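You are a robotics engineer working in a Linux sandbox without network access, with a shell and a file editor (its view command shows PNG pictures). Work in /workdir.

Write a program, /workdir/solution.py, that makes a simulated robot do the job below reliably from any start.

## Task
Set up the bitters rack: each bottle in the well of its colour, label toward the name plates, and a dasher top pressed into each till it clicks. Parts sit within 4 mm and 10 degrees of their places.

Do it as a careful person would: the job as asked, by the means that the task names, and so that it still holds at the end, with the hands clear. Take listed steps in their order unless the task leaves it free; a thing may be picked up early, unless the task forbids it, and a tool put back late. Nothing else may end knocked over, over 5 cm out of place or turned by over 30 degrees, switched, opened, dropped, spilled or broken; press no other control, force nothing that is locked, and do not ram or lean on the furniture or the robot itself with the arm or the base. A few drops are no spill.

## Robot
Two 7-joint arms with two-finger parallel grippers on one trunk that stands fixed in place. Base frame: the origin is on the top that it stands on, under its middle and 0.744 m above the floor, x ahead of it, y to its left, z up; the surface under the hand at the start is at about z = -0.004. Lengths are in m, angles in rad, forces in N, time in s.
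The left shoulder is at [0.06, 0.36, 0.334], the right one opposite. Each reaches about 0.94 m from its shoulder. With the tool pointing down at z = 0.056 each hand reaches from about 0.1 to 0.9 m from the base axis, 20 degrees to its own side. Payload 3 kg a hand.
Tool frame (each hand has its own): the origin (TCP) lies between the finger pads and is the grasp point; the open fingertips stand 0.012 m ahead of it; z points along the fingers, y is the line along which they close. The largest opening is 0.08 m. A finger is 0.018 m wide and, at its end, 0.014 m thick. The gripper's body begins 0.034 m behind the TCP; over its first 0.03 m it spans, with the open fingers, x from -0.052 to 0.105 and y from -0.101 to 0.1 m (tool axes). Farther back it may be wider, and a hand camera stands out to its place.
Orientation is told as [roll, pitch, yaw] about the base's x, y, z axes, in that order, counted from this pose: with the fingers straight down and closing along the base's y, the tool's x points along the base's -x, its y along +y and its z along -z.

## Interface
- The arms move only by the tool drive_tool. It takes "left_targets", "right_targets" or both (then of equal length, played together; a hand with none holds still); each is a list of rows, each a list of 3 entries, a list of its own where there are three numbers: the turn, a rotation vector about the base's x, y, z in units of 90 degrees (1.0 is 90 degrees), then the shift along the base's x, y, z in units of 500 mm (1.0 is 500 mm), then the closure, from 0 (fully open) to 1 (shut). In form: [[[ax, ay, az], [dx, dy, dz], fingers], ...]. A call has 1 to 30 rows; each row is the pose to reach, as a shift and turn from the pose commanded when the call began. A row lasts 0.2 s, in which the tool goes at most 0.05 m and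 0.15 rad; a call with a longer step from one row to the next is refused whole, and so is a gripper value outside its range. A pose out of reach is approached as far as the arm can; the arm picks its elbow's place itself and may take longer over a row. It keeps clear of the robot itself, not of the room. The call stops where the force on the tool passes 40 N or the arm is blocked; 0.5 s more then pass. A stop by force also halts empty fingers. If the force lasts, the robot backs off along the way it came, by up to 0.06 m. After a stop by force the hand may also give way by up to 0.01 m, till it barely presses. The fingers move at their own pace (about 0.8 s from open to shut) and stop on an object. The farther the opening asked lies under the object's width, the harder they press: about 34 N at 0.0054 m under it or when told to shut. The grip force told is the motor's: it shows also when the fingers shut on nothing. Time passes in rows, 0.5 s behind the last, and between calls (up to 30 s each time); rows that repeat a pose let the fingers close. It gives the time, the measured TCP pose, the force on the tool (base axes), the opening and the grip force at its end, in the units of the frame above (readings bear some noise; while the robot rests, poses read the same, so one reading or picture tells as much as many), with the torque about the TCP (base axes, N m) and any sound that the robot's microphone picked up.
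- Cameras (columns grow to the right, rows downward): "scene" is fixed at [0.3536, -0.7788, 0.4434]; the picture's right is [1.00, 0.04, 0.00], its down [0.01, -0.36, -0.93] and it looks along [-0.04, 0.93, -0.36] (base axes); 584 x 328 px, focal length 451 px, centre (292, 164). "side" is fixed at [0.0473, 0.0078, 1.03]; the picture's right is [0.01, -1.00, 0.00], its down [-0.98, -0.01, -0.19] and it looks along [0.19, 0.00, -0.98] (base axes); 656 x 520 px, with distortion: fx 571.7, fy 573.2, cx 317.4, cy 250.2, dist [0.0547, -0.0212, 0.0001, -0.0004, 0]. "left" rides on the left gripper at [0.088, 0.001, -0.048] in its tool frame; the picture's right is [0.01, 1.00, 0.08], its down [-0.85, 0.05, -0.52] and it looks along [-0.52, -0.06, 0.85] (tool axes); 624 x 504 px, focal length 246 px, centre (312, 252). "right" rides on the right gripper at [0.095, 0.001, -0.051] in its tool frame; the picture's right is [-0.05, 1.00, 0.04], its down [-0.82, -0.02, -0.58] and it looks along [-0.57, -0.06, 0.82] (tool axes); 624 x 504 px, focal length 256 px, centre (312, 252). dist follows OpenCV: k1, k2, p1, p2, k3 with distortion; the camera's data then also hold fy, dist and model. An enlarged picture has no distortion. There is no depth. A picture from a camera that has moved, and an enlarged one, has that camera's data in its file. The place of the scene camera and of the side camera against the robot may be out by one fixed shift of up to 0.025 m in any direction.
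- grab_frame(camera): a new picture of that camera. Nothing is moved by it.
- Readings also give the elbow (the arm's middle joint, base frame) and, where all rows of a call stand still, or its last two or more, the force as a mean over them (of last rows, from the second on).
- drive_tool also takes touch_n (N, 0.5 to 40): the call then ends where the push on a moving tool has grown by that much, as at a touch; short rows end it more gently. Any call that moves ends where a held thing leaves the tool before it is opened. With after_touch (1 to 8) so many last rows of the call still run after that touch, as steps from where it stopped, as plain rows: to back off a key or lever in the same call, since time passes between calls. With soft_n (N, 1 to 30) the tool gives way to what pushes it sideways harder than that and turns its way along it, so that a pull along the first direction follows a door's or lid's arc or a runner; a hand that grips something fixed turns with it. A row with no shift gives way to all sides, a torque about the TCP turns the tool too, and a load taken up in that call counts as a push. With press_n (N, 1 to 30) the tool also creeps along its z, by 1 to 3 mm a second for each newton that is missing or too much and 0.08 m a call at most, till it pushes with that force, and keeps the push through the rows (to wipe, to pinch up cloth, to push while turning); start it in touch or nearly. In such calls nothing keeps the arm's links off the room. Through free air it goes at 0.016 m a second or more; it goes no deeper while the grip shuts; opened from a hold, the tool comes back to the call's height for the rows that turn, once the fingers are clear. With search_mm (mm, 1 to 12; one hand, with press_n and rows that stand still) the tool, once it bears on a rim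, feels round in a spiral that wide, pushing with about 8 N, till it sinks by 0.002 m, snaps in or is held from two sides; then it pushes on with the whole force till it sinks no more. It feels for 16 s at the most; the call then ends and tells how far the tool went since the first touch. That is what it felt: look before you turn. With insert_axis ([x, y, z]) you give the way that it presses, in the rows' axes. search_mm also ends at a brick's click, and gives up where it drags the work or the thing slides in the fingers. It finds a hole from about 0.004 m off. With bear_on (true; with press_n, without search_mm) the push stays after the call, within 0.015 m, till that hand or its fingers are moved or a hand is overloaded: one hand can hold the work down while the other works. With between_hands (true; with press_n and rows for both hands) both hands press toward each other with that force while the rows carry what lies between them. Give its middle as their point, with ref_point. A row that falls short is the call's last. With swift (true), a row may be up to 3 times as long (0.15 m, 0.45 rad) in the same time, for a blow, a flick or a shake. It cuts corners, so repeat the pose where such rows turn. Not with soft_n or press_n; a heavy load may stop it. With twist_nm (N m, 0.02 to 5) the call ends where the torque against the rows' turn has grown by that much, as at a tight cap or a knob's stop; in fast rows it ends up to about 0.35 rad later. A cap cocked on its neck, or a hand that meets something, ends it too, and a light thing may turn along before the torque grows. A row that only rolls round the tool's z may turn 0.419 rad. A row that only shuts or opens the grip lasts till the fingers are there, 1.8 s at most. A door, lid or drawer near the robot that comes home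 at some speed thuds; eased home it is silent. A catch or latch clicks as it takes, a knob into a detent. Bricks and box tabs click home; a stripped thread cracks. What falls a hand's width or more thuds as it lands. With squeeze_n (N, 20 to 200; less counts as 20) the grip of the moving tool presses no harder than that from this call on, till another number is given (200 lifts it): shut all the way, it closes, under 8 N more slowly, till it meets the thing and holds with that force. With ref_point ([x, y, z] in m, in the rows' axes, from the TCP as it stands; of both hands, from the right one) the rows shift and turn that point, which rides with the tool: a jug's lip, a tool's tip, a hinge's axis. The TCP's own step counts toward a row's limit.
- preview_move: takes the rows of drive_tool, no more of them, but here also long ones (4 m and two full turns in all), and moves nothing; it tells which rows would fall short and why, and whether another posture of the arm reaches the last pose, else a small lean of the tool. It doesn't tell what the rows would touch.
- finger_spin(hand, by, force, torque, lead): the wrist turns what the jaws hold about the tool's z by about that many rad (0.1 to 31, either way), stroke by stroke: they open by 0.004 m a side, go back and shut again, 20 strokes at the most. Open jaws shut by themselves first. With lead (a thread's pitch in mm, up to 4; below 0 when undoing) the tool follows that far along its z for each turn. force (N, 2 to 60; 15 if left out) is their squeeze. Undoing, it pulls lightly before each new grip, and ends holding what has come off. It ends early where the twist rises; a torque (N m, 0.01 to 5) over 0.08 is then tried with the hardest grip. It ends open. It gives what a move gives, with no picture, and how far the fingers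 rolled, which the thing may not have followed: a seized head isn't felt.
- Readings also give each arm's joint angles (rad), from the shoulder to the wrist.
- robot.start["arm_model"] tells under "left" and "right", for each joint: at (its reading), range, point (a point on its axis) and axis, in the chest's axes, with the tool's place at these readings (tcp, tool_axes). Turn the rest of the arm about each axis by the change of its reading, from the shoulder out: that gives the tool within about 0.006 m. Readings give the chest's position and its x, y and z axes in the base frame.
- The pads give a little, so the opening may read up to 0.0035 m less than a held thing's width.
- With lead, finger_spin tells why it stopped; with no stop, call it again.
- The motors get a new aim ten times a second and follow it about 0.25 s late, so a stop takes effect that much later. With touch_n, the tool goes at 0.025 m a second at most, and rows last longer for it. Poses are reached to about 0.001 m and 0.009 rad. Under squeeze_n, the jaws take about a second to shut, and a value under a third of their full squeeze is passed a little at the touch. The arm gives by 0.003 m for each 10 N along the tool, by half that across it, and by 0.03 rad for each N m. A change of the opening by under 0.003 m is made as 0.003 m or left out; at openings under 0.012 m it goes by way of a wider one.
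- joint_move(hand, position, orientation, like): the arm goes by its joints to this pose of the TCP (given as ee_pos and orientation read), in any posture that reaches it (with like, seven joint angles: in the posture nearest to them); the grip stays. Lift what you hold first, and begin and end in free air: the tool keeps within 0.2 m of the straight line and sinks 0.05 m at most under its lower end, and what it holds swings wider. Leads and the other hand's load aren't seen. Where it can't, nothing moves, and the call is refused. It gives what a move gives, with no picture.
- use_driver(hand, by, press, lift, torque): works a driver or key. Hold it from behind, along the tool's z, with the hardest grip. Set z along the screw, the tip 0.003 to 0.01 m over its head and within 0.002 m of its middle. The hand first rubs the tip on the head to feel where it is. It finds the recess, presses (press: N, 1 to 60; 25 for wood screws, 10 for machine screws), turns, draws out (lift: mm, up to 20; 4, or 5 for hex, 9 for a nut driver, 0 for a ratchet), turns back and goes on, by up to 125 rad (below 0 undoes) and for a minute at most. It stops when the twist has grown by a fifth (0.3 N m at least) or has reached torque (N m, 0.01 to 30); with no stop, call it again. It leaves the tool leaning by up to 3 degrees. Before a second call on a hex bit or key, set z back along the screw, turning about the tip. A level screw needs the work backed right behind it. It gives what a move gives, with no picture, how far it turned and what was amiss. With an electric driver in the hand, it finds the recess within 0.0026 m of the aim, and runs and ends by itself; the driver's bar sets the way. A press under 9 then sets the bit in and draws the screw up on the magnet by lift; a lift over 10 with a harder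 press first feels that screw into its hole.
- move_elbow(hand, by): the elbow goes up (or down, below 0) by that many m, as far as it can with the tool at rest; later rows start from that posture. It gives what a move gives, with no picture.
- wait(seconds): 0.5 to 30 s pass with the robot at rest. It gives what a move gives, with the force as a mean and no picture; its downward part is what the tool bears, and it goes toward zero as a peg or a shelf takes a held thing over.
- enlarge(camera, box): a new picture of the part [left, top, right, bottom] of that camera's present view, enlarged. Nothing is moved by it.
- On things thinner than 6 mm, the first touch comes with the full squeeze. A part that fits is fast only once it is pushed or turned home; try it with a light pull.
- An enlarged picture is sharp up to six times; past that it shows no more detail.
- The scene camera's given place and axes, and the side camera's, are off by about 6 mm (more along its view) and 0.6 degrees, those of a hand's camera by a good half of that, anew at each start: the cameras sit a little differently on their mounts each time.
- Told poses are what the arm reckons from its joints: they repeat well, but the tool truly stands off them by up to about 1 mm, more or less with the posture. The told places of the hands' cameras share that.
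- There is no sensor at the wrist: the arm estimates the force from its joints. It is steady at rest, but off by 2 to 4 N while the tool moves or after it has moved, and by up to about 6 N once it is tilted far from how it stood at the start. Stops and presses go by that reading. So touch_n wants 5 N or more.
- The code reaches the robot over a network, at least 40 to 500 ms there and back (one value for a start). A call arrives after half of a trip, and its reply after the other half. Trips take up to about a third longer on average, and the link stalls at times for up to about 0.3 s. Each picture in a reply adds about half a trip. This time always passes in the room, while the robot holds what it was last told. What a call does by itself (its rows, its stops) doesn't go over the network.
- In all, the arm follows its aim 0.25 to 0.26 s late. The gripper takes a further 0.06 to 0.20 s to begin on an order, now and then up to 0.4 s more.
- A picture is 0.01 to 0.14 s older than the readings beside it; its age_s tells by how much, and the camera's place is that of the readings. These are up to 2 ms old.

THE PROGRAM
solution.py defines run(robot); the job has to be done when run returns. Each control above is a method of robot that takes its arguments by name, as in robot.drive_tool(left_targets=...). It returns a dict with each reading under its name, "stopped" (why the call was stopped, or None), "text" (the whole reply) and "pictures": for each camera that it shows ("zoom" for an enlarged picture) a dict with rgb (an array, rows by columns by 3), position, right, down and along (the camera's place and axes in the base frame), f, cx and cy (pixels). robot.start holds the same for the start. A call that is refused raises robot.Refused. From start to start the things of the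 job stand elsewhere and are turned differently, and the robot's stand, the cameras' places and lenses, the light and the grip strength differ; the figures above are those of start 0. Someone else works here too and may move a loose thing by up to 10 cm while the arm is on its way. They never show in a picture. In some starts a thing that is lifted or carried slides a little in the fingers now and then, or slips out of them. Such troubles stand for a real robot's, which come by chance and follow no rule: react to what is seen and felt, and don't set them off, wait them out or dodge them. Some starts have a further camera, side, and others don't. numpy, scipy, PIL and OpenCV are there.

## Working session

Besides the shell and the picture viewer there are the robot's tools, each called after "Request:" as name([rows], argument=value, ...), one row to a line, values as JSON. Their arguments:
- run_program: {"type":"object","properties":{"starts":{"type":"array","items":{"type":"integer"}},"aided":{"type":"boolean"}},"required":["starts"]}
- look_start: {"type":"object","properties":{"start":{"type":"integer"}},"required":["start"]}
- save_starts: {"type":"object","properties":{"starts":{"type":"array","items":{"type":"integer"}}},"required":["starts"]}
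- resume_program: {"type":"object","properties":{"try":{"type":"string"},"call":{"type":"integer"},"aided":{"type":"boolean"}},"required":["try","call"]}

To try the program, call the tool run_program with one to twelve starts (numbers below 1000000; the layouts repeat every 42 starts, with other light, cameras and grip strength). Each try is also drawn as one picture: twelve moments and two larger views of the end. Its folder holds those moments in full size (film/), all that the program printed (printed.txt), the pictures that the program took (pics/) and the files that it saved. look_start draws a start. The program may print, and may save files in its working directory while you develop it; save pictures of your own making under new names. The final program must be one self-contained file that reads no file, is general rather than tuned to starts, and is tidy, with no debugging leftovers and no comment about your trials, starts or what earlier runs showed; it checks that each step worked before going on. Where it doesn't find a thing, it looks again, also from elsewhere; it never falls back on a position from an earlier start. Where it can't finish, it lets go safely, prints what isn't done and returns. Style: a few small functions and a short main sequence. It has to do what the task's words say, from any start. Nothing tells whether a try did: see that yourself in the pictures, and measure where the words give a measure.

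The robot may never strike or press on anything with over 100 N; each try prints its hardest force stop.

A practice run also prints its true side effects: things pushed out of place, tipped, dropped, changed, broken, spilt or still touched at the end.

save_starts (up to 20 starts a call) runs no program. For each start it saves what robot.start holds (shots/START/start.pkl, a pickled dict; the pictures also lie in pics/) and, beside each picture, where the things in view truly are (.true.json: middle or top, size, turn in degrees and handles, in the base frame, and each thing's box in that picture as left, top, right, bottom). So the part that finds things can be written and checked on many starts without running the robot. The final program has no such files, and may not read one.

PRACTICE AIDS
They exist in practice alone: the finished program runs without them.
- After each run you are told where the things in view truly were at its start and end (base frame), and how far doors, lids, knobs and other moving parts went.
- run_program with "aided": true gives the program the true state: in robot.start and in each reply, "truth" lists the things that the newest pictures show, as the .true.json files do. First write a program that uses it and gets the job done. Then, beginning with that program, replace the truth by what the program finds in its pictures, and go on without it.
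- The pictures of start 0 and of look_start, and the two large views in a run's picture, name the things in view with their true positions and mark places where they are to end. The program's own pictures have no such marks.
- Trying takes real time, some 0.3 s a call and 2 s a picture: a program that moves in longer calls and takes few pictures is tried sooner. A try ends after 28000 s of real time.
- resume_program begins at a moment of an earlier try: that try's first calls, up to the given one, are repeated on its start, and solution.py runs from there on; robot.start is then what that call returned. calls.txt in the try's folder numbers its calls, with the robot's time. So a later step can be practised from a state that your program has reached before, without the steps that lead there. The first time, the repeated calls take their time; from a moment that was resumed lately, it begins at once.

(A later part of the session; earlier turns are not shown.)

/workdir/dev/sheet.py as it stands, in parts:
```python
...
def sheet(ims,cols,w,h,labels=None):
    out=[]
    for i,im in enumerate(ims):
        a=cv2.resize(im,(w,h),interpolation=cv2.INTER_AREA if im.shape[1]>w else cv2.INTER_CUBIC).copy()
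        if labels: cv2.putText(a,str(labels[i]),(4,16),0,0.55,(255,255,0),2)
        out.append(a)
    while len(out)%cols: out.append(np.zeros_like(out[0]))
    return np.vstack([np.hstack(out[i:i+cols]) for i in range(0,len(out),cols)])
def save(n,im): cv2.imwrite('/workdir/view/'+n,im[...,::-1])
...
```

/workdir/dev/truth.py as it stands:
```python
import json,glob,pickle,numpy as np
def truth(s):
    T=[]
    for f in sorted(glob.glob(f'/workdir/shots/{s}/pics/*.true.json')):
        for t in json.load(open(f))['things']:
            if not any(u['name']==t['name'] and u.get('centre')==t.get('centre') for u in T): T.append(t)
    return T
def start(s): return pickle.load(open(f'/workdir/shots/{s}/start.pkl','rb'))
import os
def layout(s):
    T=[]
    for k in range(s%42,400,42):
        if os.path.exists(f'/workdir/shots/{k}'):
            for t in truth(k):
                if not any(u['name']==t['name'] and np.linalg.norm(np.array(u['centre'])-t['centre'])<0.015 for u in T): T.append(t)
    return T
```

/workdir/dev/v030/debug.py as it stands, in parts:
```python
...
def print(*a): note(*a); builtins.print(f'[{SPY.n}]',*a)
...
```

```bash
cd /workdir && ls runs | grep 037 && ls runs/037_start198/film && cmp solution.py dev/v037/solution.py && wc solution.py && sed -n 1,40p dev/sheet.py
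```

```text
037_start198
037_start199
037_start200
037_start201
037_start202
037_start203
037_start204
037_start205
037_start206
037_start207
037_start208
037_start209
00_0s.png
01_40s.png
02_89s.png
03_141s.png
04_204s.png
05_282s.png
06_443s.png
07_614s.png
08_798s.png
09_934s.png
10_1097s.png
11_1234s.png
 1593  9428 77208 solution.py
from truth import *
import cv2,sys
def sheet(ims,cols,w,h,labels=None):
    out=[]
    for i,im in enumerate(ims):
        a=cv2.resize(im,(w,h),interpolation=cv2.INTER_AREA if im.shape[1]>w else cv2.INTER_CUBIC).copy()
        if labels: cv2.putText(a,str(labels[i]),(4,16),0,0.55,(255,255,0),2)
        out.append(a)
    while len(out)%cols: out.append(np.zeros_like(out[0]))
    return np.vstack([np.hstack(out[i:i+cols]) for i in range(0,len(out),cols)])
def save(n,im): cv2.imwrite('/workdir/view/'+n,im[...,::-1])
if __name__=='__main__':
    for k in range(4):
        ss=list(range(k*12,min(k*12+12,42)))
        save(f'side{k}.jpg',sheet([start(s)['pictures']['side']['rgb'] for s in ss],4,492,390,ss))
```

```bash
cd /workdir/dev && cat > /tmp/cs.py <<'E'
import sys,glob
sys.path.insert(0,'/workdir/dev')
from sheet import sheet,save
import cv2,numpy as np
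for k in range(3):
    ims=[];lab=[]
    for s in range(198+4*k,202+4*k):
        fs=sorted(glob.glob(f'/workdir/runs/037_start{s}/film/*.png'))
        for f in (fs[0],fs[-1]):
            im=cv2.imread(f)[...,::-1]; ims.append(im); lab.append(f'{s} {f.split("/")[-1]}')
    print(ims[0].shape)
    h,w=ims[0].shape[:2]
    save(f'fl{k}.jpg',sheet(ims,2,800,int(800*h/w),lab))
E
python /tmp/cs.py; ls /workdir/runs/037_start198; ls /workdir/runs/037_start198/pics | head
```

```text
(400, 640, 3)
(400, 640, 3)
(400, 640, 3)
calls.txt
film
film.png
pics
printed.txt
solution.py
000_left.json
000_left.png
000_right.json
000_right.png
000_scene.json
000_scene.png
000_side.json
000_side.png
010_left.json
010_left.png
```

View /workdir/view/fl0.jpg

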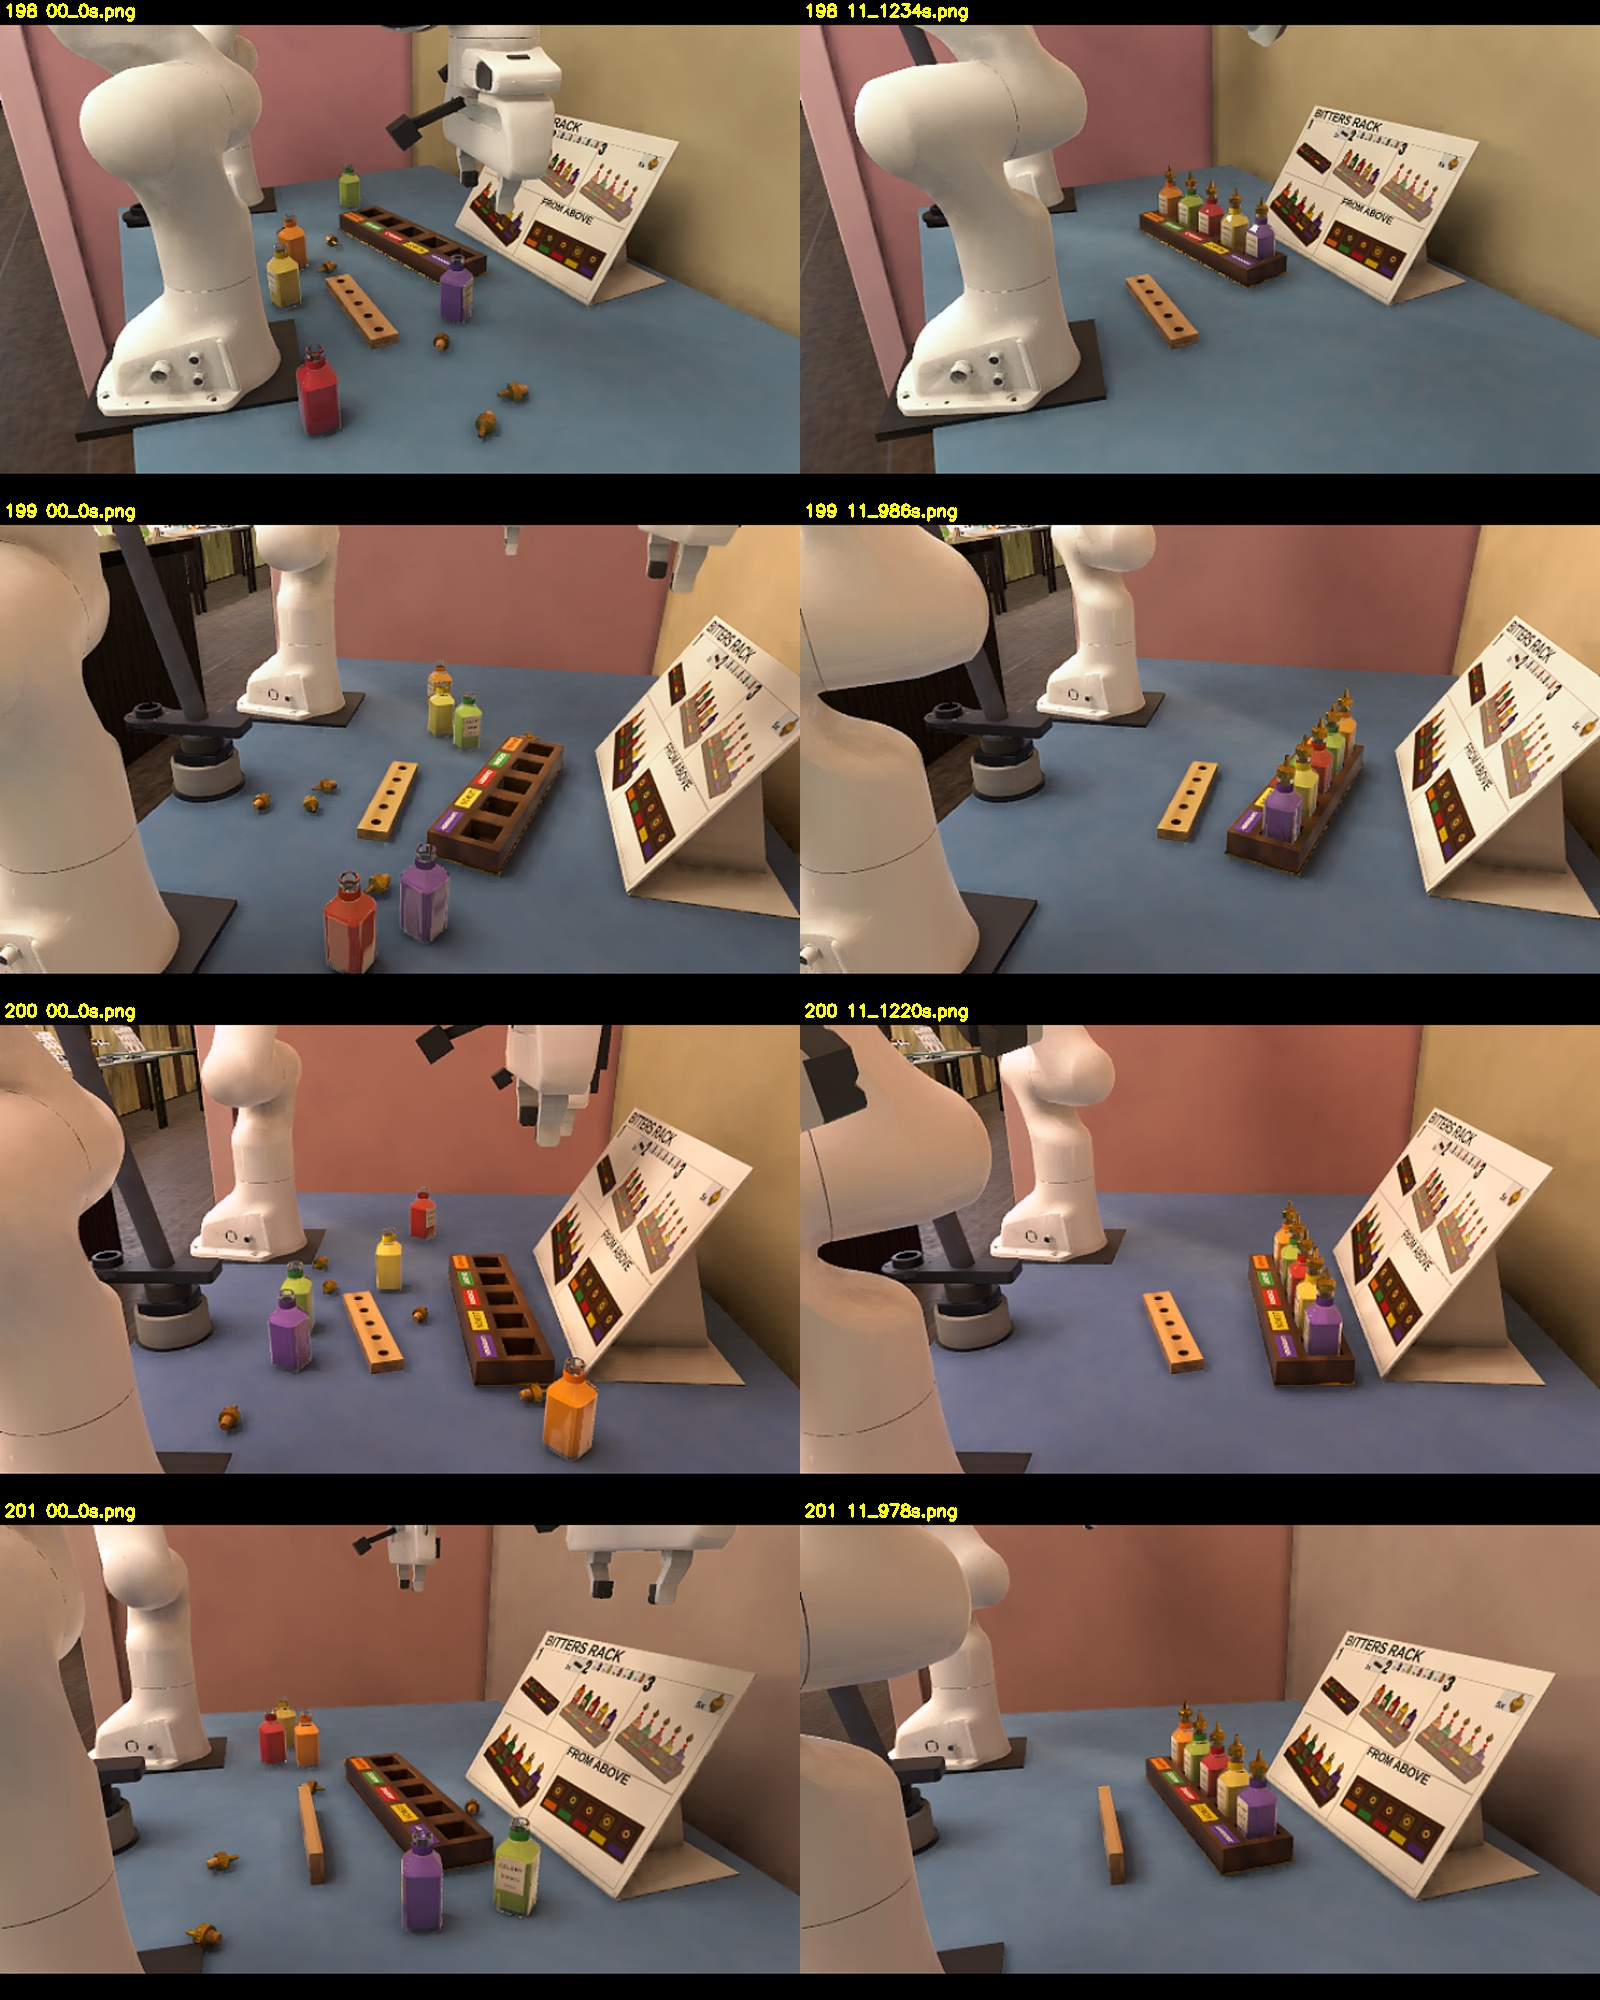

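View /workdir/view/fl1.jpg

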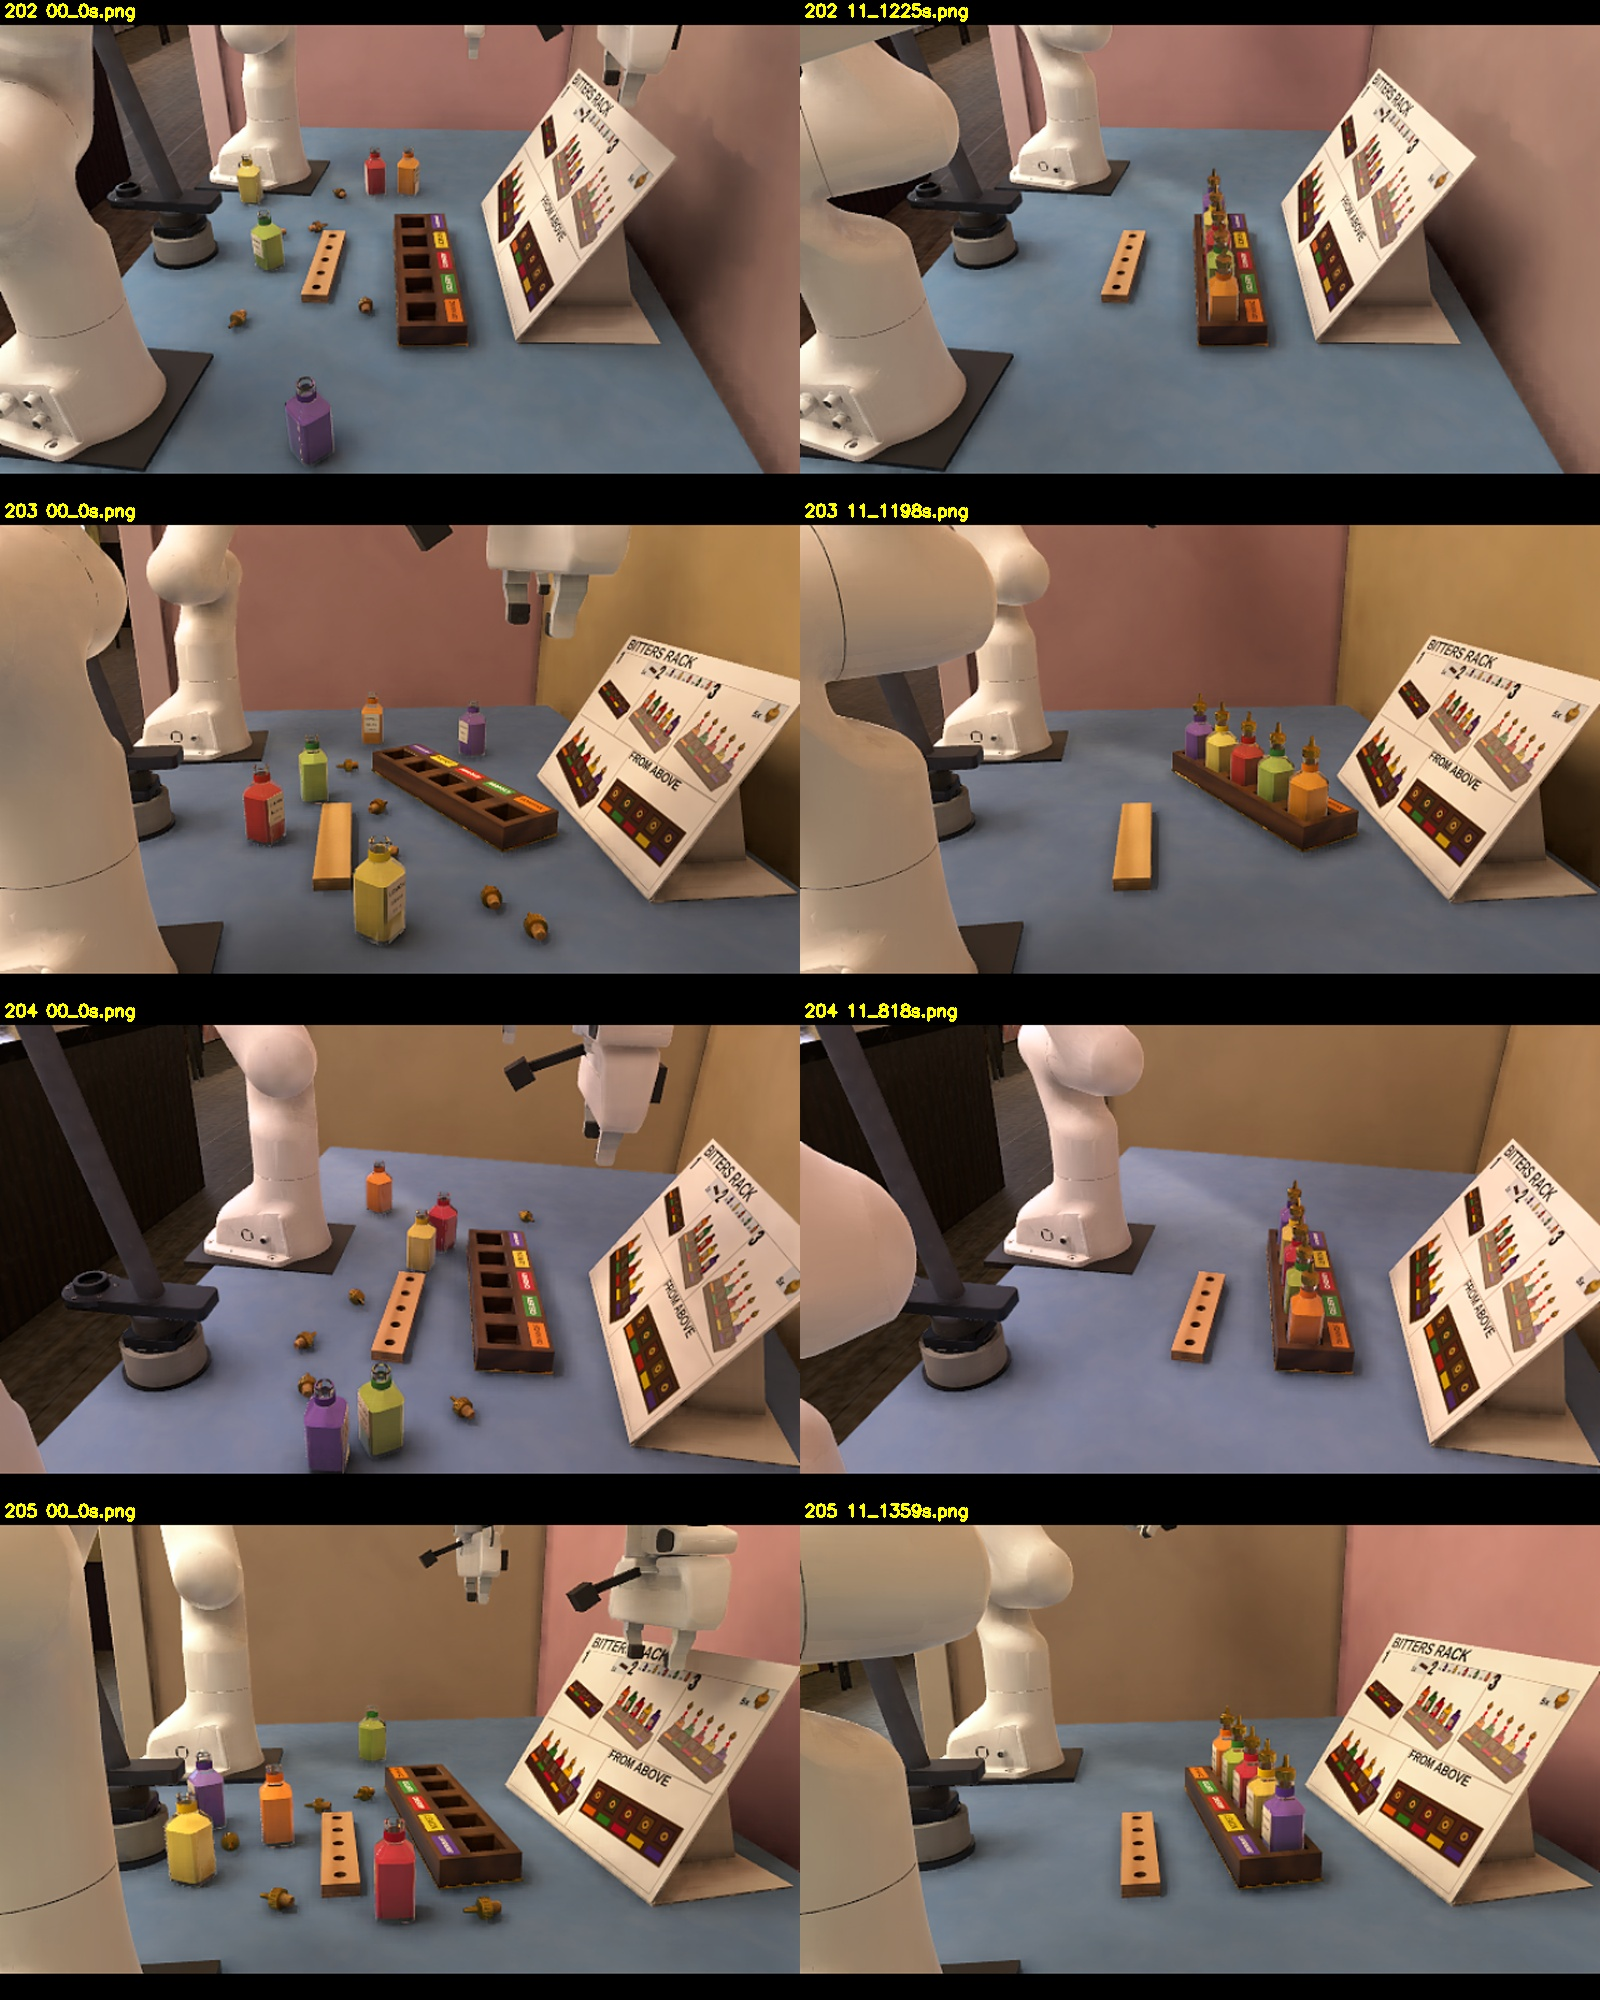

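View /workdir/view/fl2.jpg

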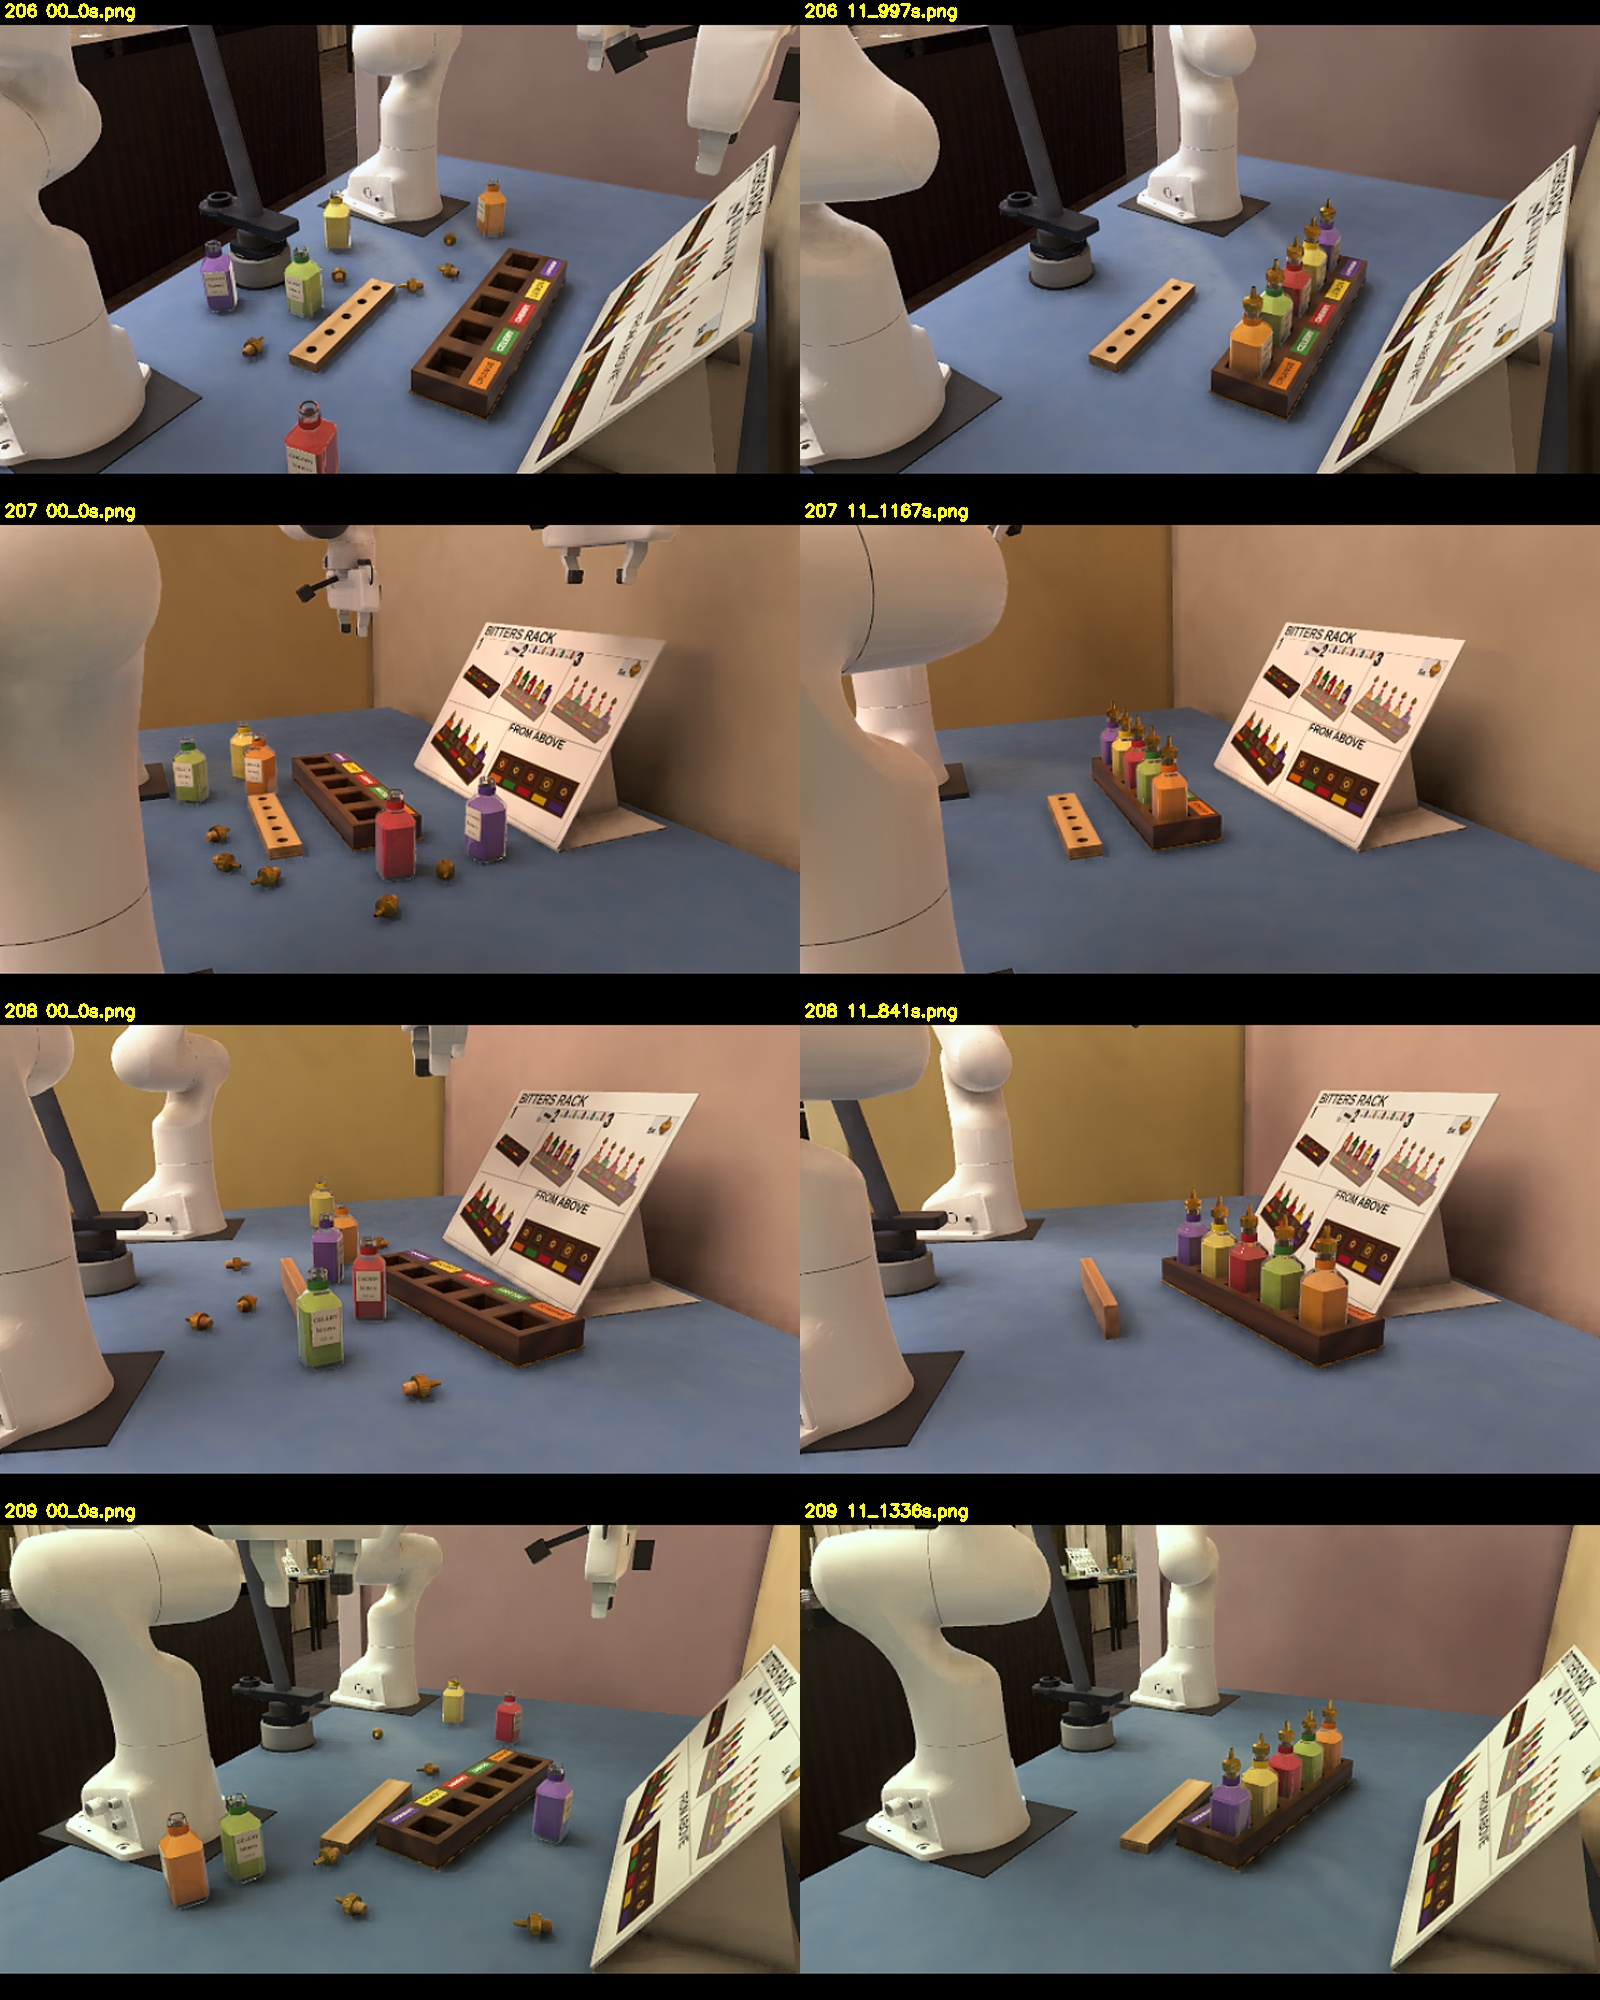

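```bash
cd /workdir && for s in $(seq 198 209); do echo "== $s"; cut -c1-170 runs/037_start$s/printed.txt; cmp solution.py runs/037_start$s/solution.py; done; python -m py_compile solution.py && echo compiled
```

```text
== 198
Setback: the top has to be gripped anew.
Setback: the top has to be gripped anew.
Setback: no posture of the arm reaches there.
Setback: the top left the fingers.
Setback: the top left the fingers.
Setback: no posture of the arm reaches there.
Setback: the top is not where it was.
== 199
Setback: the top left the fingers.
== 200
Setback: the top left the fingers.
Setback: the celery bottle left the fingers.
Setback: the top left the fingers.
== 201
== 202
Setback: the top is not where it was.
Setback: the top left the fingers.
== 203
Setback: the lemon bottle left the fingers.
== 204
Setback: the top left the fingers.
== 205
Setback: the right arm does not keep to its way.
== 206
== 207
Setback: the lemon bottle left the fingers.
Setback: the top left the fingers.
== 208
Setback: the top is not where it was.
== 209
Setback: the top left the fingers.
Setback: the top left the fingers.
Setback: no further top is in sight and within reach.
Setback: no further top is in sight and within reach.
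Setback: no further top is in sight and within reach.
compiled
```

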